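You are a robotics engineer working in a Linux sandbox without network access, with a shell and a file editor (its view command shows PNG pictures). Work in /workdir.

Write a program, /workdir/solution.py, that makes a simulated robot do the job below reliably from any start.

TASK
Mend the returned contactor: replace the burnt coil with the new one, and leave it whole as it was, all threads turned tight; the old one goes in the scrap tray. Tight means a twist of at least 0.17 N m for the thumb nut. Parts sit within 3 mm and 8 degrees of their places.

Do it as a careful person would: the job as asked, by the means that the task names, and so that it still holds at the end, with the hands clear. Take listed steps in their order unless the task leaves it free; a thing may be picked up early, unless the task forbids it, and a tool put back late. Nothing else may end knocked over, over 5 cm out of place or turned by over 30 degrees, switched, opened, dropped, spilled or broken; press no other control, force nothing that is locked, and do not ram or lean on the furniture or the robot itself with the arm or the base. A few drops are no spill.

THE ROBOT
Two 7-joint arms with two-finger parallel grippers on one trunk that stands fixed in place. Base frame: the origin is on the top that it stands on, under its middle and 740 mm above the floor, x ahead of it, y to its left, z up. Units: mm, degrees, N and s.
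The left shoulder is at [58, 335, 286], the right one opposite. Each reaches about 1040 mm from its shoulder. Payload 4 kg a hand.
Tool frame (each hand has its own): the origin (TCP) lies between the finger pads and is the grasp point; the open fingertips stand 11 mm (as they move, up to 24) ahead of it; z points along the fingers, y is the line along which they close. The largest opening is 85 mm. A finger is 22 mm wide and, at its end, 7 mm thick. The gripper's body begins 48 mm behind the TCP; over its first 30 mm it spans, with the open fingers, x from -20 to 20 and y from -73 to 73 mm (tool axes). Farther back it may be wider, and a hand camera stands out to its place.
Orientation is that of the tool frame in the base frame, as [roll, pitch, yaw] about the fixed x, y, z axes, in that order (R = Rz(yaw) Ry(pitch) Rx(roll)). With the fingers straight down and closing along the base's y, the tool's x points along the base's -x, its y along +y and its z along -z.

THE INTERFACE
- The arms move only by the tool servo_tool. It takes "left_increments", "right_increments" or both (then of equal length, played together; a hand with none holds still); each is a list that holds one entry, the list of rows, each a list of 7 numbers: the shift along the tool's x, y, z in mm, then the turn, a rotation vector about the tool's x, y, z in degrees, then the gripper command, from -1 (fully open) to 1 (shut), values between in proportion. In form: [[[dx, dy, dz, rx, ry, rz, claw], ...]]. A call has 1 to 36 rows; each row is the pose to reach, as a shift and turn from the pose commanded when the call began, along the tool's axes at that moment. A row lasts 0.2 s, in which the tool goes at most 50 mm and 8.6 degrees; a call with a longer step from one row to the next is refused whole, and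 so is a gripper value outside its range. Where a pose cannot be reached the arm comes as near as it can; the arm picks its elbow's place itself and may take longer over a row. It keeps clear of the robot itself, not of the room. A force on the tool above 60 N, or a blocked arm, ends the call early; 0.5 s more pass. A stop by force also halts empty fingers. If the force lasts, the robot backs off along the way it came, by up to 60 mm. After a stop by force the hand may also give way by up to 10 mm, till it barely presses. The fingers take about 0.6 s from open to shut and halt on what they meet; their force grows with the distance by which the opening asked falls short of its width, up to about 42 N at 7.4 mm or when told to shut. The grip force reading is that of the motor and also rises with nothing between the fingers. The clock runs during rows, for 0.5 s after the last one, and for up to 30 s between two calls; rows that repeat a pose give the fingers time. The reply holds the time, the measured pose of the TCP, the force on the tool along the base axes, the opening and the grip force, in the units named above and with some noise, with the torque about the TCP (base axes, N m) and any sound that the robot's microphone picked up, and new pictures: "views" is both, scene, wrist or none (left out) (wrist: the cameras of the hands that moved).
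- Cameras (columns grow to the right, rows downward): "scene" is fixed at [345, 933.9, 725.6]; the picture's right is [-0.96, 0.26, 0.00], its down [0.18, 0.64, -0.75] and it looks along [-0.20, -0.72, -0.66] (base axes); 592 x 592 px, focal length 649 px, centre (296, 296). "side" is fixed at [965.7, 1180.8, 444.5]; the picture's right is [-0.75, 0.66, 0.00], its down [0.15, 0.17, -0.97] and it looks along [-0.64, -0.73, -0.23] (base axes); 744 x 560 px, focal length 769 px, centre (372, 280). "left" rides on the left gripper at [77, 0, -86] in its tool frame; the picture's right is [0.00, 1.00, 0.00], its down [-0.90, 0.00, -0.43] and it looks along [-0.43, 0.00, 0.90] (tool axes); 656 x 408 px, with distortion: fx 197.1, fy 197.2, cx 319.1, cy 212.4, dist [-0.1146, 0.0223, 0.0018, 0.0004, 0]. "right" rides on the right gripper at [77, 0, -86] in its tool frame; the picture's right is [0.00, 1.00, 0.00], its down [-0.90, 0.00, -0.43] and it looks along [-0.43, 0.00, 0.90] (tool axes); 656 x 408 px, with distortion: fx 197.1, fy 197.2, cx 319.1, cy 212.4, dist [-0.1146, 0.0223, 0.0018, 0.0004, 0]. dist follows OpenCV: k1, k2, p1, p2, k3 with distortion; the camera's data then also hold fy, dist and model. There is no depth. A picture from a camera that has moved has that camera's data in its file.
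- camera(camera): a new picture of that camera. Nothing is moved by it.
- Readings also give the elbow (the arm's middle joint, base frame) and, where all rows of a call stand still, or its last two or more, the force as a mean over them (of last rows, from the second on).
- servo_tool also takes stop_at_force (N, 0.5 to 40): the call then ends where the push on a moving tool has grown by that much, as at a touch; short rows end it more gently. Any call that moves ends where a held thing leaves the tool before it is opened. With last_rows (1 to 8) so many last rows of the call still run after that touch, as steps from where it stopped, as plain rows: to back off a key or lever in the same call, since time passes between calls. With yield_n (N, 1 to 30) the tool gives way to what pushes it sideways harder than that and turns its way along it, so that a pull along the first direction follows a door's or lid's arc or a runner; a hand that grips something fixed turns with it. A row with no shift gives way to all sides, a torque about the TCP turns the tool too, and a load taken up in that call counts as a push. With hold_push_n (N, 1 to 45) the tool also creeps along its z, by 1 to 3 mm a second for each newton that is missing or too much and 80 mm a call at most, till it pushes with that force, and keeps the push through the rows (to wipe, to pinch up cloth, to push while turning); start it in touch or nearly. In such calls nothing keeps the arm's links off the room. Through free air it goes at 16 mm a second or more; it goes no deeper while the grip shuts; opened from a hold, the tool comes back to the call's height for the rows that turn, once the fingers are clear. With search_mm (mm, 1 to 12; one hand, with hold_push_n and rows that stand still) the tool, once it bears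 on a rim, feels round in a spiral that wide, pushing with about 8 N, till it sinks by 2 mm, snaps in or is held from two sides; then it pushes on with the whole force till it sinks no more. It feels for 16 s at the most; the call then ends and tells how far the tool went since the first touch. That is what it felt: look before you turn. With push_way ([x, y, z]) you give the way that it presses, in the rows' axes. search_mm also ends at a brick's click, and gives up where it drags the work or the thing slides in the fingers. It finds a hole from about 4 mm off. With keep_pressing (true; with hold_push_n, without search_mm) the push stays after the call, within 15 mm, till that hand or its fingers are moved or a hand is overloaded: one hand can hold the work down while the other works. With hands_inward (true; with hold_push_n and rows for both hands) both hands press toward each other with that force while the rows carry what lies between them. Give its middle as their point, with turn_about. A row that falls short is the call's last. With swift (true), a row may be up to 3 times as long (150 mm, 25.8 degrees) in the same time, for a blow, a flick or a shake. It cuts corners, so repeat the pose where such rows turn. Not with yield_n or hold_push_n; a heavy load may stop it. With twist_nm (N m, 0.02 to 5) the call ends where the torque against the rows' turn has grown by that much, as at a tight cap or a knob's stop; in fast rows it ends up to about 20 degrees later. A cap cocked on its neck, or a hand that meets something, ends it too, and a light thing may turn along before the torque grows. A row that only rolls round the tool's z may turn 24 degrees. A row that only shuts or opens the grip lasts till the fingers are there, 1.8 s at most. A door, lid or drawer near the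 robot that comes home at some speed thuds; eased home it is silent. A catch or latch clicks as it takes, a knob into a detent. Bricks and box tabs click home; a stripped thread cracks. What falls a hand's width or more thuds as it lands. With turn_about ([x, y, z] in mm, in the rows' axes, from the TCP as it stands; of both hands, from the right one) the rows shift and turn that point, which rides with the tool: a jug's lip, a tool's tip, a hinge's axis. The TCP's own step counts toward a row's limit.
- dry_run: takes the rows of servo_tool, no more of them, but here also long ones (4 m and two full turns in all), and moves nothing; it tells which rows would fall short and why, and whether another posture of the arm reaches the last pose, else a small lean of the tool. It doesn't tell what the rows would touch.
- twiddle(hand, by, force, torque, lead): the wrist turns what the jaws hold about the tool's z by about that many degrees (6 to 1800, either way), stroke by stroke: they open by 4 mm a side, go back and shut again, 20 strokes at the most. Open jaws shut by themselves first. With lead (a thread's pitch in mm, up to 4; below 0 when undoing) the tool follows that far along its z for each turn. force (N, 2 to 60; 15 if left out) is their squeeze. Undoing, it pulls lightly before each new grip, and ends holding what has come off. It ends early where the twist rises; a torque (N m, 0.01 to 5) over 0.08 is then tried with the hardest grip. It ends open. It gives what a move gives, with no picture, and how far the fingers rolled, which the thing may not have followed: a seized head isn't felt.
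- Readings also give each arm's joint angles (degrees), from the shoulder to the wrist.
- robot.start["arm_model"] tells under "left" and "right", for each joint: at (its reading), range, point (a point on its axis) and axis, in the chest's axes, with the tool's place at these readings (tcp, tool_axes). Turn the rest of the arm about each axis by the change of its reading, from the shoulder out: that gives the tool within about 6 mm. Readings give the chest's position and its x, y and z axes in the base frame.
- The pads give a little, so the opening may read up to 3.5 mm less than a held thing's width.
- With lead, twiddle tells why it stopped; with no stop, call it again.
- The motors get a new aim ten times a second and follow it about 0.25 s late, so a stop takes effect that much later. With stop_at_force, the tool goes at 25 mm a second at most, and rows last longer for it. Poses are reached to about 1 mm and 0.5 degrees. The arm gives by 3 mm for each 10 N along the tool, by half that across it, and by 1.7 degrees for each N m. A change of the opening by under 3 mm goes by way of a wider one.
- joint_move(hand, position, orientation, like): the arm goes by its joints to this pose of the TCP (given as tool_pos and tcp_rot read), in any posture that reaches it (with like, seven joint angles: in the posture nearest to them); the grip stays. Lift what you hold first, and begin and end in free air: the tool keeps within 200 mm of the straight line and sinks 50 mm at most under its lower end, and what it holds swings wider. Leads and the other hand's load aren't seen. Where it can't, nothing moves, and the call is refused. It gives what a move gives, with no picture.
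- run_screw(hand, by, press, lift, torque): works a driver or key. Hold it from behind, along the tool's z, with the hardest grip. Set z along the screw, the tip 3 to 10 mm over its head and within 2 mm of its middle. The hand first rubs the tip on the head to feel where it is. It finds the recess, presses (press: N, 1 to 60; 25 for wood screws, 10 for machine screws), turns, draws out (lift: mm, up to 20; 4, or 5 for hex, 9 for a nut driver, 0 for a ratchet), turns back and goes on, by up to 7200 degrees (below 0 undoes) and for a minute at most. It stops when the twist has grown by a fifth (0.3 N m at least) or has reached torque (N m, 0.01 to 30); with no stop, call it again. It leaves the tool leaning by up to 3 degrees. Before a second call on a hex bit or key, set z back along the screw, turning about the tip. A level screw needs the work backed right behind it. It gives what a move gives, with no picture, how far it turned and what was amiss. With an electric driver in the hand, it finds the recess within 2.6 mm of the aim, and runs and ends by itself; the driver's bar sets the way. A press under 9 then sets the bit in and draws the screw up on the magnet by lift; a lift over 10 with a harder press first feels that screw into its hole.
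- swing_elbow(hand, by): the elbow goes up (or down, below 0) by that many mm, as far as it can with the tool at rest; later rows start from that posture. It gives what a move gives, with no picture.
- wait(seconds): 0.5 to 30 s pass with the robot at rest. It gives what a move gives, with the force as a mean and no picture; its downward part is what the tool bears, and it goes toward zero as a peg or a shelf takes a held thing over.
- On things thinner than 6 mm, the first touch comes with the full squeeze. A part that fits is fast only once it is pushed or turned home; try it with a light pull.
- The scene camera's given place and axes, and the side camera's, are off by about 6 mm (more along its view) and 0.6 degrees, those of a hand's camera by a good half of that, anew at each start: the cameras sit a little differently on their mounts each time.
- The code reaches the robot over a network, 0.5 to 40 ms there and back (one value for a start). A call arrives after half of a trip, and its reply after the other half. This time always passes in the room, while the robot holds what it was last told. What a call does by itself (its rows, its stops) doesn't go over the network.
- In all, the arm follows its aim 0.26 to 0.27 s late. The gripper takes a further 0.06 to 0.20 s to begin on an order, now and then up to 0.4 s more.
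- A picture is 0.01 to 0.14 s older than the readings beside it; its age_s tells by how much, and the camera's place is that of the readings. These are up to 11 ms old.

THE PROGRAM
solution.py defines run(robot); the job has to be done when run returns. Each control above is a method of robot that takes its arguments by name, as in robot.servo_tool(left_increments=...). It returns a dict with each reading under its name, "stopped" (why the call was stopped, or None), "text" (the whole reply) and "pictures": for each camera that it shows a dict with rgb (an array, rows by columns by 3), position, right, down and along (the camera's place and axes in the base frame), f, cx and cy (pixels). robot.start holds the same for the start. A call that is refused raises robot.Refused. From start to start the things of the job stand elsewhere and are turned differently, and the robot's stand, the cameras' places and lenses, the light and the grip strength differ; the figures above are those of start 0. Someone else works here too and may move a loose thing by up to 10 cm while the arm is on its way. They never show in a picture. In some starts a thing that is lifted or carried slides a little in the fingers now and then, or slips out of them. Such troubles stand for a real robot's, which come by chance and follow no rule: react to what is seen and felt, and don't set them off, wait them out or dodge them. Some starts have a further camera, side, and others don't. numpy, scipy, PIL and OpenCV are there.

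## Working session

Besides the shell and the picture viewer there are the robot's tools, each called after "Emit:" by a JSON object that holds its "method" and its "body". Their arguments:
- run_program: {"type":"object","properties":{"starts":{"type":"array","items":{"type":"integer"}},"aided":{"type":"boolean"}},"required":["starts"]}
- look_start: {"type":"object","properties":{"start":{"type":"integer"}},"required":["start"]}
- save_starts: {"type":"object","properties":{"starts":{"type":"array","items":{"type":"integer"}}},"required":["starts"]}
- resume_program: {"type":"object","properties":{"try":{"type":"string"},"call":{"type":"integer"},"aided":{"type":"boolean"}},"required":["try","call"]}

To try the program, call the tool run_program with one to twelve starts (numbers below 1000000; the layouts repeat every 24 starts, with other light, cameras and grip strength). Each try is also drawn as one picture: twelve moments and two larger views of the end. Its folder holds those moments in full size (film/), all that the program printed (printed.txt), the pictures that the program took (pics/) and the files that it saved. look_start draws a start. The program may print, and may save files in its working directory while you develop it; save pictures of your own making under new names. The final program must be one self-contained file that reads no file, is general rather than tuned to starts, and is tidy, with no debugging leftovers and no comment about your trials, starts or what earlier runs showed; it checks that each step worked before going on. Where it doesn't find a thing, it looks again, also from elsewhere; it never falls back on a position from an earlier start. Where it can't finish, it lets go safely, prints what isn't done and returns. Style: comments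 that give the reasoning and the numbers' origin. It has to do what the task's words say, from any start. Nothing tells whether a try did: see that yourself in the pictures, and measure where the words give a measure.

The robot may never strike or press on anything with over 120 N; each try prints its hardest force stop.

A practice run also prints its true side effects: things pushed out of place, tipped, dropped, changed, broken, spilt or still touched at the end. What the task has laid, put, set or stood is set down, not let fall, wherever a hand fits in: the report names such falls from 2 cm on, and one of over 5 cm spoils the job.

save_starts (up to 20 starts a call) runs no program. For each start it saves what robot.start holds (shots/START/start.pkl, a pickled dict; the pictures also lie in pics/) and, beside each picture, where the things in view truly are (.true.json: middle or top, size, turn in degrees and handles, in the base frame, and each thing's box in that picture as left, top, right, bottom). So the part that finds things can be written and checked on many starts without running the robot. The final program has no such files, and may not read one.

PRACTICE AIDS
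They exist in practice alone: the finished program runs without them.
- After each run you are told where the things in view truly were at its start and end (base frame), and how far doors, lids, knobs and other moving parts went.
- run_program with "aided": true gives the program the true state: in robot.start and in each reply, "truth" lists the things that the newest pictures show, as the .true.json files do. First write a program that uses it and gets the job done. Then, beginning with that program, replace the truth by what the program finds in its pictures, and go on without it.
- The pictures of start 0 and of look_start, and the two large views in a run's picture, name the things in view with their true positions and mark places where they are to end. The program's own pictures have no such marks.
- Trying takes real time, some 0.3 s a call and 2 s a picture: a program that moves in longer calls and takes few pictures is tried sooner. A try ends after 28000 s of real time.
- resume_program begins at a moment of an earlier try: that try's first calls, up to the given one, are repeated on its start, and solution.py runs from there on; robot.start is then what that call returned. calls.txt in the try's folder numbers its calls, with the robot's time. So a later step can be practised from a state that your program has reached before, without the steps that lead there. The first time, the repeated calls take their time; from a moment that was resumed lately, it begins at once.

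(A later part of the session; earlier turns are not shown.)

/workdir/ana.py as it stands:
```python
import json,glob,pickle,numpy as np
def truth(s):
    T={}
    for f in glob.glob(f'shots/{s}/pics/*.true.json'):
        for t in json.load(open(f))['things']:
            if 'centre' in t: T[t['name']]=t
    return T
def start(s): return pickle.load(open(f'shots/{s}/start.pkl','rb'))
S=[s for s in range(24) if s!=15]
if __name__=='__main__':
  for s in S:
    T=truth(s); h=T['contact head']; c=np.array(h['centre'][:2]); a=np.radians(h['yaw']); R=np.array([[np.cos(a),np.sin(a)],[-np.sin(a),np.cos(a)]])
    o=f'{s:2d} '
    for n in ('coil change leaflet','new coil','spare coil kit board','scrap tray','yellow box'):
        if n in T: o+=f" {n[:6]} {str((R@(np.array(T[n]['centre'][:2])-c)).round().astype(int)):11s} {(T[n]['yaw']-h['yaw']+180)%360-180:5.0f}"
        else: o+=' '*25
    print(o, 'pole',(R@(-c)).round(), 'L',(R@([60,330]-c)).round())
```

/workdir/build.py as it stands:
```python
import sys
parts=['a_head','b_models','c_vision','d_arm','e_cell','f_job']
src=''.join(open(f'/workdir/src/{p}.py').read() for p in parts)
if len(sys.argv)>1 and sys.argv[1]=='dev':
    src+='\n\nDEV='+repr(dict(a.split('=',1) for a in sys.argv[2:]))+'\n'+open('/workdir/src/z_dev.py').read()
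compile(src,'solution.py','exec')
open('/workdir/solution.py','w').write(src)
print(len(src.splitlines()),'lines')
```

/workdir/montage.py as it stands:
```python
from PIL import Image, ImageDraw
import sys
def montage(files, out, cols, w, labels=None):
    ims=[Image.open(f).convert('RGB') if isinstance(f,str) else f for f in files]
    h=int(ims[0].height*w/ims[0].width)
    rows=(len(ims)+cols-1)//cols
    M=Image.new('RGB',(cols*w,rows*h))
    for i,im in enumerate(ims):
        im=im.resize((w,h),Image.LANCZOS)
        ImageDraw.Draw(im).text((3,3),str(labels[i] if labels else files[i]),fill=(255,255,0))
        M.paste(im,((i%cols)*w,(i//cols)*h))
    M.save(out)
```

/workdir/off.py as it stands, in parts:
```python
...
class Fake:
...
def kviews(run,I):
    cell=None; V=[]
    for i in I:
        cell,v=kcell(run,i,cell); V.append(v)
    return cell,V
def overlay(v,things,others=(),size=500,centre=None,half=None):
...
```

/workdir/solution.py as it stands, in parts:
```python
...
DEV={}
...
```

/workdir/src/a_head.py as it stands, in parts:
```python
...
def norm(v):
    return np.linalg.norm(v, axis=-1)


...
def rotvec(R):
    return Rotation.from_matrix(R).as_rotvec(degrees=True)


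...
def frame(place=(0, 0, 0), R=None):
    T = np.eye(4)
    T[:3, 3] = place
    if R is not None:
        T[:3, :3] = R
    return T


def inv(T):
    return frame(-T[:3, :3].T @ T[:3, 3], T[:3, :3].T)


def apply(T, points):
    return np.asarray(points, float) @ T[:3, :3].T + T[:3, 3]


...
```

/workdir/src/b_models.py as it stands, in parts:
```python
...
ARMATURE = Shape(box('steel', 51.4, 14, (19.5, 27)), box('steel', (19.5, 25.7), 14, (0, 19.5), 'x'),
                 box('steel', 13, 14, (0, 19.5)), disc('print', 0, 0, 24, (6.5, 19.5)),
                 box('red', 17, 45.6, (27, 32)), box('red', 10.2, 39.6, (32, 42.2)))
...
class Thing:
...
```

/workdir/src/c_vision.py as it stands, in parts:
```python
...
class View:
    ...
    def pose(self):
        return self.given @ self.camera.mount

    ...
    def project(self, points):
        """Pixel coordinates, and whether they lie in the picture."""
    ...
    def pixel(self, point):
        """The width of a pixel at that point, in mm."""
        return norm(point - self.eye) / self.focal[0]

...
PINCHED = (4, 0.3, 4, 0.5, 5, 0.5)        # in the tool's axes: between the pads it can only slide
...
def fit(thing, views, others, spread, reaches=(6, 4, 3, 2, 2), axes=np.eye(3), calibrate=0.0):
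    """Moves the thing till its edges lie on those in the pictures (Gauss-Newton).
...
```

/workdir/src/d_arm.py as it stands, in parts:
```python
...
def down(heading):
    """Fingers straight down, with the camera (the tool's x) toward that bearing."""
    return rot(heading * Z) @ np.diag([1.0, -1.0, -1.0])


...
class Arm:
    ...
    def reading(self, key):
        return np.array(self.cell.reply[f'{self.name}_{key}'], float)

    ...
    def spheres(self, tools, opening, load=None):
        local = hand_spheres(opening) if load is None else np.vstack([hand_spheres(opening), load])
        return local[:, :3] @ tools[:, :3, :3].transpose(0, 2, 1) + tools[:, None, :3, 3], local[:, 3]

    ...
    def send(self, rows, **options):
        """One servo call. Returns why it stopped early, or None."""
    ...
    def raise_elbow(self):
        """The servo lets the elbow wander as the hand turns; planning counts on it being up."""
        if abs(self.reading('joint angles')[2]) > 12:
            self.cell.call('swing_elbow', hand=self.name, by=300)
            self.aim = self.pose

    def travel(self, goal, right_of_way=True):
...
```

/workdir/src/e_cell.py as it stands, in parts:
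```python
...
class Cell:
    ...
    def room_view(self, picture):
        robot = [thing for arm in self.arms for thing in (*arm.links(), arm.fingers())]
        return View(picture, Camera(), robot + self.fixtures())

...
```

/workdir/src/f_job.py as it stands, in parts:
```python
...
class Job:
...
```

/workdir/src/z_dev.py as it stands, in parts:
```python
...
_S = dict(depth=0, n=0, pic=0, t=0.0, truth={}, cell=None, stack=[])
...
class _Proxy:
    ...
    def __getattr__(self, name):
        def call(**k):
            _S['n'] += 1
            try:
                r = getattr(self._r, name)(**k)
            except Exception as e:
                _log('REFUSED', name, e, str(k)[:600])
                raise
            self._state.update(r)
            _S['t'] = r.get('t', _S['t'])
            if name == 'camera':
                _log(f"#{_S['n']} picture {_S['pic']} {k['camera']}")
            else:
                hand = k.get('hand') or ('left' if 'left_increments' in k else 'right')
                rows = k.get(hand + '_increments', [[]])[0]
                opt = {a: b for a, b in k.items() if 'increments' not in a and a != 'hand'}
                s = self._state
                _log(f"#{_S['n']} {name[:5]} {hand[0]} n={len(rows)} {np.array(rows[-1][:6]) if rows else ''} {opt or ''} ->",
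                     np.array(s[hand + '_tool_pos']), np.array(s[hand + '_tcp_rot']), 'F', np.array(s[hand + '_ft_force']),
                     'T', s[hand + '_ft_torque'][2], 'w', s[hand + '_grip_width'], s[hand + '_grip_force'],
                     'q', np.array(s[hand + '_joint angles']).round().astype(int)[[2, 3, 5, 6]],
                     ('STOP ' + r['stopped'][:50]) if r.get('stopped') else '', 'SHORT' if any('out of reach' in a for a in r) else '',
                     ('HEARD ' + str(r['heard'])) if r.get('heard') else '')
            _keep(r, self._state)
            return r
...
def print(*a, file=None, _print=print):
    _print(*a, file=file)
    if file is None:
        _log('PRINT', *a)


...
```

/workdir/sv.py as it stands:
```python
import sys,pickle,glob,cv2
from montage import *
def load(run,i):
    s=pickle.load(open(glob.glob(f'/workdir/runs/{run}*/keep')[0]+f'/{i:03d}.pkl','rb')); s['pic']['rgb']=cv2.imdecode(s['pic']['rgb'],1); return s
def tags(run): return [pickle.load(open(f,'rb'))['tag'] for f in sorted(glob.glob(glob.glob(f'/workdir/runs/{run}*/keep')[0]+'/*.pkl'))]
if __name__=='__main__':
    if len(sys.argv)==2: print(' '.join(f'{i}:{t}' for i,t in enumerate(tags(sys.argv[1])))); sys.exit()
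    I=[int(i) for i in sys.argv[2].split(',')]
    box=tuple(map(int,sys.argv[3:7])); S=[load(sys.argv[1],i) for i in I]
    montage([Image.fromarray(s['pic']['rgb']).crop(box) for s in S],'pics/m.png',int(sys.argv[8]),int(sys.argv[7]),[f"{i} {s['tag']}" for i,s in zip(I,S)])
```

```bash
cd /workdir; cat > src/x_play.py <<'EOF'
def _exp(job):
    cell = job.cell; arm = cell.arms[0]
    goal = frame((364, 378, 200), down(-135)); arm.travel(goal); arm.raise_elbow(); arm.aim = arm.pose
    out = []
    def rec(tag):
        e = inv(arm.aim) @ arm.pose
        out.append((tag, (inv(goal) @ arm.aim)[:3, 3], e[:3, 3], rotvec(e[:3, :3]), arm.reading('joint angles')))
    def row(x=0, y=0, z=0, rx=0, ry=0, rz=0): return [x, y, z, rx, ry, rz, 85]
    for k in range(3):
        arm.send([row()] * 2); rec('still')
    for ax in 'yx':
        for s in [1] * 7 + [-1] * 9:
            arm.send([row(**{ax: 0.4 * s})]); rec(ax + '+-'[s < 0])
    for s in [1] * 6 + [-1] * 4:
        arm.send([row(z=2 * s)]); rec('z' + '+-'[s < 0])
    rng = np.random.default_rng(0)
    for amp, n in ((3, 12), (2, 20)):
        for k in range(5):
            d = rng.normal(size=3) * 8
            arm.send([row(*d)]); rec('jump')
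            ph = np.arange(n) * np.pi / 2
            arm.send([row(a * np.cos(p), a * np.sin(p)) for p, a in zip(ph, np.linspace(amp, 0, n))]); rec('dither%d' % n)
    for k in range(5):
        d = rng.normal(size=3) * 8
        arm.send([row(*d)]); rec('jump')
        arm.send([row(z=-8), row(z=-8), row(z=-4), row(z=-2), row()]); rec('fromabove')
        arm.send([row(z=z) for z in (2, 4, 6, 8)]); rec('on')
        arm.send([row(z=-8)]); rec('up')
    pickle.dump(out, open('play.pkl', 'wb'))
Job.tasks = lambda self: [('x', _exp, self)]
EOF
python3 - <<'EOF'
p='src/z_dev.py'; s=open(p).read()
s=s.replace("            _S['n'] += 1\n","            _S['n'] += 1\n            if _S['t'] > float(DEV.get('limit', 1500)):\n                raise SystemError('dev time limit')\n")
open(p,'w').write(s)
EOF
sed -i "s/src+='\\\\n\\\\nDEV='/src+='\\\\n\\\\nDEV='/" build.py; python3 build.py dev extra=x_play.py
```

```text
2044 lines
```

Emit:
{"method": "run_program", "body": {"starts": [6], "aided": true}}

```text
start 6: the program ran to its end; ended at 119 s after 90 calls; force stops 0; side effects: none; picture: runs/020_start6/film.png
truly, at the start (base frame, mm): new coil middle [525.0, 639.0, 25.0], turned 106.0 degrees; contact head middle [364.0, 378.0, 79.0], turned -135.0 degrees; thumb nut middle [388.0, 402.0, 110.0], turned -135.0 degrees; thumb nut middle [340.0, 354.0, 110.0], turned -135.0 degrees; burnt coil middle [363.0, 379.0, 42.0], turned -135.0 degrees; scrap tray top [104.0, 146.0, 4.0], turned -148.0 degrees; magnet housing middle [364.0, 378.0, 62.0], turned -135.0 degrees; repair jig middle [364.0, 378.0, 9.0], turned -135.0 degrees; spare coil kit board middle [549.0, 608.0, 4.0], turned -168.0 degrees; coil change leaflet middle [612.0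, 288.0, 133.0], turned -136.0 degrees; yellow box middle [138.0, -74.0, 8.0], turned -134.0 degrees; scrap tray middle [104.0, 146.0, 15.0], turned -148.0 degrees
truly, at the end (base frame, mm): new coil middle [525.0, 639.0, 25.0], turned 106.0 degrees; contact head middle [364.0, 378.0, 79.0], turned -135.0 degrees; thumb nut middle [388.0, 402.0, 110.0], turned -135.0 degrees; thumb nut middle [340.0, 354.0, 110.0], turned -135.0 degrees; burnt coil middle [363.0, 379.0, 42.0], turned -135.0 degrees; scrap tray top [104.0, 146.0, 4.0], turned -148.0 degrees; magnet housing middle [364.0, 378.0, 62.0], turned -135.0 degrees; repair jig middle [364.0, 378.0, 9.0], turned -135.0 degrees; coil change leaflet middle [612.0, 288.0, 133.0], turned -136.0 degrees; spare coil kit board middle [549.0, 608.0, 4.0], turned -168.0 degrees; scrap tray middle [104.0, 146.0, 15.0], turned -148.0 degrees; yellow box middle [138.0, -74.0, 8.0], turned -134.0 degrees
The contactor is mended.
```

```bash
cd /workdir; python3 - <<'EOF'
import pickle,numpy as np
o=pickle.load(open('runs/020_start6/play.pkl','rb')); q0=o[0][4]; print(q0)
f=lambda a,d=1:' '.join(f'{x:.{d}f}' for x in a)
for i,(t,a,e,r,q) in enumerate(o): print(t,'|',f(e),'|',f(r), ('| '+f(q-o[max(i-1,0)][4])) if i<45 else '')
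EOF
```

```text
[ -6.9   8.    2.4 119.8  -0.3  52.3 144.4]
still | -0.1 -0.1 -0.3 | -0.0 -0.1 -0.0 | 0.0 0.0 0.0 0.0 0.0 0.0 0.0
still | -0.1 -0.1 -0.2 | 0.0 0.0 0.0 | 0.0 0.0 0.0 0.0 0.0 0.0 0.0
still | -0.1 -0.1 -0.3 | 0.0 0.0 0.0 | 0.0 0.0 0.0 0.0 0.0 0.0 0.0
y+ | -0.1 -0.5 -0.2 | 0.0 0.0 0.0 | 0.0 0.0 0.0 0.0 0.0 0.0 0.0
y+ | -0.1 -0.9 -0.3 | 0.0 0.0 0.0 | 0.0 0.0 0.0 0.0 0.0 0.0 0.0
y+ | -0.7 -0.6 -0.6 | -0.0 -0.1 -0.0 | -0.1 0.0 0.0 -0.1 0.0 0.0 0.2
y+ | -0.1 -0.3 -0.3 | 0.0 0.0 0.0 | -0.1 -0.1 0.1 0.2 0.0 -0.1 0.1
y+ | -0.1 -0.8 -0.4 | -0.0 -0.1 -0.0 | 0.0 0.0 0.0 0.0 0.0 0.0 0.0
y+ | -0.3 0.3 -0.1 | 0.0 0.0 0.0 | -0.1 -0.1 0.0 0.1 0.0 0.0 0.2
y+ | -0.3 -0.3 -0.2 | -0.0 -0.1 -0.0 | 0.0 0.0 0.0 0.0 0.0 0.0 0.0
y- | -0.3 0.1 -0.2 | 0.0 0.0 0.0 | 0.0 0.0 0.0 0.0 0.0 0.0 0.0
y- | -0.3 0.5 -0.2 | 0.0 0.0 0.0 | 0.0 0.0 0.0 0.0 0.0 0.0 0.0
y- | -0.4 -0.5 -0.2 | 0.0 0.0 0.0 | 0.2 0.1 -0.1 -0.1 0.0 0.0 -0.2
y- | -0.3 -0.1 -0.2 | 0.0 0.0 0.0 | -0.1 0.0 0.0 0.0 0.0 0.0 0.0
y- | -0.7 -0.5 -0.3 | -0.0 -0.1 -0.0 | 0.1 0.1 0.0 -0.2 0.0 0.1 -0.1
y- | -0.6 0.0 -0.2 | 0.0 0.0 0.0 | 0.0 0.0 0.0 0.1 0.0 0.0 0.0
y- | -0.6 0.4 -0.2 | 0.0 0.0 0.0 | 0.0 0.0 0.0 0.0 0.0 0.0 0.0
y- | 0.1 0.2 -0.2 | 0.0 0.0 0.0 | 0.1 0.0 -0.1 0.0 0.1 -0.1 -0.2
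y- | -0.1 0.6 -0.3 | -0.0 -0.1 -0.0 | 0.0 0.0 0.0 0.0 0.0 0.0 0.0
x+ | -0.5 0.6 -0.3 | 0.0 0.0 0.0 | 0.0 0.0 0.0 0.0 0.0 0.0 0.0
x+ | -0.0 0.0 -0.1 | 0.0 0.0 0.0 | 0.1 0.0 0.0 0.0 0.0 0.0 -0.2
x+ | -0.6 0.0 -0.2 | -0.0 -0.1 -0.0 | 0.0 0.0 0.0 0.0 0.0 0.0 0.0
x+ | -0.9 0.1 -0.1 | 0.0 0.0 0.0 | 0.0 0.0 0.0 0.0 0.0 0.0 0.0
x+ | -0.3 -0.6 -0.0 | 0.0 0.0 0.0 | 0.1 -0.1 -0.1 0.1 0.0 0.0 -0.2
x+ | -0.3 0.1 -0.0 | 0.0 0.0 0.0 | 0.0 0.0 0.0 0.1 0.0 0.0 0.0
x+ | -0.7 0.2 -0.2 | -0.0 -0.1 -0.0 | 0.0 -0.1 0.0 0.0 0.0 0.0 0.1
x- | -0.3 0.2 -0.1 | 0.0 0.0 0.0 | 0.0 0.0 0.0 0.0 0.0 0.0 0.0
x- | 0.1 0.2 -0.1 | 0.0 0.0 0.0 | 0.0 0.0 0.0 0.0 0.0 0.0 0.0
x- | -0.8 -0.0 -0.1 | 0.0 0.0 0.0 | -0.1 0.2 0.1 -0.2 0.0 0.0 0.1
x- | -0.2 -0.0 -0.1 | 0.0 0.0 0.0 | 0.0 0.0 0.0 0.0 0.0 0.0 0.0
x- | 0.1 0.0 -0.1 | -0.0 -0.1 -0.0 | 0.0 0.0 0.0 0.0 0.0 0.0 0.0
x- | 0.6 -0.0 -0.1 | 0.0 0.0 0.0 | 0.0 0.0 0.0 0.0 0.0 0.0 0.0
x- | -0.7 -0.2 -0.3 | -0.0 -0.1 -0.0 | -0.1 0.1 0.0 -0.2 -0.1 0.1 0.2
x- | -0.2 -0.2 -0.1 | 0.0 0.0 0.0 | 0.0 0.0 0.0 0.1 0.1 0.0 -0.1
x- | 0.2 -0.2 -0.2 | -0.0 -0.1 -0.0 | 0.0 0.0 0.0 0.0 0.0 0.0 0.1
z+ | -0.9 0.2 -0.2 | -0.0 -0.1 -0.0 | -0.1 0.2 0.1 0.1 -0.1 -0.4 0.2
z+ | -0.5 0.5 -0.6 | 0.0 0.0 0.0 | 0.0 0.2 0.0 0.2 0.0 -0.3 0.0
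z+ | -0.8 0.4 -0.1 | 0.0 0.0 0.0 | -0.1 0.3 -0.1 0.3 0.0 -0.6 0.0
z+ | -0.8 0.4 -0.7 | 0.0 0.0 0.0 | 0.0 0.1 0.0 0.1 0.0 -0.2 0.0
z+ | -1.0 0.1 -0.4 | 0.0 0.0 0.0 | 0.0 0.3 0.0 0.2 0.0 -0.5 0.0
z+ | -0.7 0.3 -1.2 | 0.0 0.0 0.0 | 0.0 0.1 0.0 0.1 0.0 -0.3 0.0
z- | -0.8 0.3 -0.4 | -0.0 -0.1 -0.0 | 0.0 -0.2 0.0 0.0 0.0 0.2 0.0
z- | -0.9 0.2 -0.4 | -0.0 -0.1 -0.0 | 0.0 -0.2 0.0 -0.3 0.0 0.5 0.0
z- | -0.7 0.3 -0.6 | -0.0 -0.1 -0.0 | 0.0 -0.2 0.0 -0.2 0.0 0.4 0.0
z- | -1.4 -0.6 0.1 | -0.0 -0.1 -0.0 | 0.0 0.0 0.0 -0.3 0.0 0.3 -0.1
jump | -0.6 -1.1 -0.0 | -0.1 0.0 -0.0 
dither12 | -0.6 -0.2 -0.0 | -0.0 -0.1 -0.0 
jump | -0.6 -0.6 -0.3 | -0.1 0.0 -0.0 
dither12 | -1.3 0.1 -0.0 | 0.0 0.0 0.0 
jump | -1.4 -0.5 0.2 | -0.0 -0.1 -0.0 
dither12 | -1.2 -0.7 0.4 | 0.0 0.0 0.0 
jump | -0.2 -0.3 0.2 | -0.1 0.0 -0.0 
dither12 | -0.6 0.1 0.4 | 0.0 0.0 0.0 
jump | -0.9 0.1 1.3 | 0.0 0.0 0.0 
dither12 | -0.5 -0.6 -0.2 | -0.0 -0.1 -0.0 
jump | -1.1 -1.1 0.3 | -0.1 0.0 -0.0 
dither20 | -1.4 -0.4 0.4 | 0.0 0.0 0.0 
jump | -0.1 -0.7 0.3 | -0.0 -0.1 -0.0 
dither20 | -1.3 -0.2 -0.9 | -0.0 -0.1 -0.0 
jump | -1.4 -0.5 -0.6 | -0.1 -0.1 -0.0 
dither20 | -0.5 -0.4 0.4 | 0.0 0.0 0.0 
jump | -0.6 0.2 0.4 | -0.0 -0.1 -0.0 
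dither20 | -1.0 -0.5 0.7 | -0.0 -0.1 -0.0 
jump | -1.2 0.9 1.0 | -0.1 0.0 -0.0 
dither20 | -1.1 -0.3 -0.0 | -0.0 -0.1 -0.0 
jump | -0.7 -0.8 -0.2 | 0.0 0.0 0.0 
fromabove | -0.5 -0.7 -0.2 | 0.0 0.0 0.0 
on | -0.0 0.1 0.3 | -0.1 0.0 -0.0 
up | -0.9 -0.9 0.2 | -0.0 -0.1 -0.0 
jump | -0.6 -0.6 0.5 | -0.0 -0.1 -0.0 
fromabove | -1.2 -0.7 0.8 | 0.0 0.0 0.0 
on | -0.9 -0.3 0.3 | 0.0 0.0 0.0 
up | -0.6 -0.0 0.5 | -0.0 -0.1 -0.0 
jump | 0.1 0.3 -0.3 | -0.1 0.0 -0.0 
fromabove | -0.2 0.1 0.3 | -0.1 0.0 -0.0 
on | -0.2 0.6 0.0 | 0.0 0.0 0.0 
up | -0.6 0.0 0.3 | -0.0 -0.1 -0.0 
jump | -0.8 0.2 -0.2 | -0.1 -0.1 -0.0 
fromabove | -0.9 -0.4 -0.0 | 0.0 0.0 0.0 
on | -0.6 0.1 -0.1 | 0.0 0.0 0.0 
up | -0.1 0.6 0.8 | 0.0 0.0 0.0 
jump | -0.4 -0.3 0.1 | 0.0 -0.1 0.1 
fromabove | -0.0 0.1 -0.8 | 0.0 0.0 0.0 
on | -0.8 1.1 0.7 | -0.1 0.0 -0.0 
up | -1.2 0.3 0.4 | -0.0 -0.1 -0.0 
```

```bash
cd /workdir; cat > t9.py <<'EOF'
from off import *
from sv import load,tags
import os
for d in sorted(glob.glob('runs/01[456]_*')):
    run=os.path.basename(d)
    try: T=tags(run)
    except Exception: continue
    o=[]
    for i,t in enumerate(T):
        if 'held' not in t: continue
        s=pickle.load(open(f'{d}/keep/{i:03d}.pkl','rb')); tool=frame(*s['pose'])
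        c=min((x for x in s['truth'] if 'centre' in x and 'housing' not in x['name']),key=lambda x:norm(np.array(x['centre'])-tool[:3,3]))
        l=apply(inv(tool),c['centre'])
        e=f"{t[:3]}({l[0]:.0f},{l[2]:.0f},{c['tilt']})"
        if norm(l)<40 and (not o or o[-1]!=e): o.append(e)
    print(run[4:],' '.join(o))
c,V=kviews('019_start126',[50,51,52])
ims=[]
for v in V[1:]:
    v.near=[t for t in v.near if t.name!='held']
    tr=[t for t in v.truth if t['name']=='sprung armature'][0]
    th=Thing('a',ARMATURE,v.tool@inv(frame((0,0,40),down(0)))); ims.append(overlay(v,[th],[c.housing],size=450))
    fit(th,[v],[c.housing],PINCHED,(8,5,3,2,2),v.tool[:3,:3]); ims.append(overlay(v,[th],[c.housing],size=450))
montage(ims[:3],'pics/m.png',3,450,range(3))
EOF
python3 t9.py
```

```text
start102 nut(0,17,1) nut(0,16,0) hea(0,13,0) hea(-0,13,0) arm(0,20,0) bur(1,17,1) new(1,16,0) new(-0,17,0) arm(1,19,0) arm(1,18,0) hea(1,14,0) nut(-5,18,1) nut(-5,18,5) nut(1,16,0) nut(1,17,0)
start126 nut(1,18,0) nut(0,16,0) hea(0,13,0) hea(-0,13,0) arm(0,19,0) bur(1,17,0) new(-1,16,0) new(-1,17,0) arm(0,20,0) arm(0,19,0) hea(1,13,0) hea(1,14,0) nut(-0,18,0) nut(-1,18,1) nut(-2,16,0) nut(-1,16,0)
start150 nut(-0,17,0) nut(1,16,0) hea(1,12,0) arm(-0,19,0) bur(-0,15,0) new(-1,18,0) new(0,18,0) arm(-1,17,0) hea(2,12,0) hea(3,12,0)
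start174 nut(1,16,0) nut(0,18,1) hea(-1,13,0) hea(0,13,0) arm(-0,19,0) bur(-0,15,0) new(0,16,0) arm(-0,24,1) hea(1,13,0) hea(0,14,0) nut(0,16,1) nut(2,17,0) nut(1,18,1)
start78 nut(1,17,0) nut(-0,16,0) hea(1,14,0) arm(1,19,0) bur(-1,13,0) new(0,15,0) new(-0,16,0) arm(0,24,0) hea(0,17,0) hea(1,17,0) nut(0,16,1) nut(0,16,2) nut(1,16,1)
start174 nut(-0,17,0) nut(-1,17,0) hea(0,13,0) hea(1,13,0) arm(-1,19,1)
start198 nut(1,16,0) nut(-0,17,1) hea(2,14,0) arm(1,22,1) bur(1,16,0)
start222 nut(1,17,0) nut(1,16,0) hea(0,13,0) hea(1,13,0) arm(1,19,0) bur(1,17,0)
start246 nut(-1,17,0) nut(1,15,0)
start270 nut(-0,16,0) nut(0,16,0) hea(0,13,0) hea(1,12,0) arm(2,19,0) bur(1,16,0)
start294 nut(-0,17,0) nut(-1,17,0) hea(0,14,0) hea(1,13,0) arm(-1,18,0) bur(1,16,0)
start318 nut(1,16,0) nut(-0,16,0) hea(0,13,0) arm(0,19,0)
start342 nut(-1,17,0) nut(0,17,0) hea(-0,13,0) arm(2,19,0) bur(2,17,0)
start366 nut(0,17,0) nut(-0,17,0) hea(-0,13,0) arm(-0,19,0) bur(0,17,0)
start390 nut(0,16,0) nut(-1,18,0) hea(-1,13,0) arm(-0,18,0) bur(1,14,1)
start54 nut(1,17,0) nut(-1,17,0) hea(-1,15,0) hea(-0,15,0)
start6 nut(0,18,0) nut(1,16,1) hea(2,14,0) hea(1,13,0) arm(0,19,0) bur(-0,15,1)
start174 
start198 
start246 
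start318 
start414 
start438 
start54 
start6 
```

View /workdir/pics/m.png

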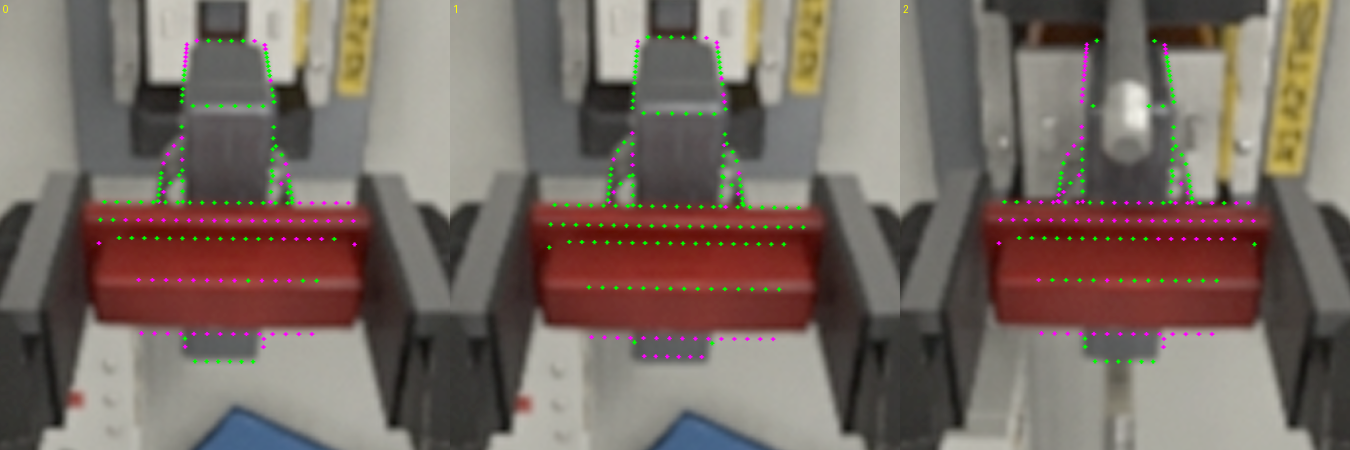

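```bash
cd /workdir; cat > t10.py <<'EOF'
from off import *
ims=[]
for s,cam,hand in ((0,'side',0),(6,'side',0),(0,'scene',0),(2,'side',1)):
    st=ana.start(s); c=Cell(Fake(st))
    if cam not in st['pictures']: continue
    v=c.room_view(st['pictures'][cam]); a=c.arms[hand]
    P,R=a.spheres(a.pose[None],85); P=P[0]
    cc=apply(a.pose,(0,0,-110)); uv=v.project(cc)[0]; k=500/(330/v.pixel(cc)); M=np.array([[k,0,250-k*uv[0]],[0,k,250-k*uv[1]]])
    im=cv2.warpAffine(st['pictures'][cam]['rgb'],M,(500,500),flags=cv2.INTER_CUBIC)
    for p,r in zip(P,R):
        if r>10:
            q=M[:,:2]@v.project(p)[0]+M[:,2]; cv2.circle(im,tuple(map(int,q)),int(k*r/v.pixel(p)),(0,255,0) if r!=25 else (255,0,255),1,cv2.LINE_AA)
    ims.append(Image.fromarray(im))
montage(ims[:3],'pics/m.png',3,500,range(3))
EOF
python3 t10.py
```

```text
(no output)
```

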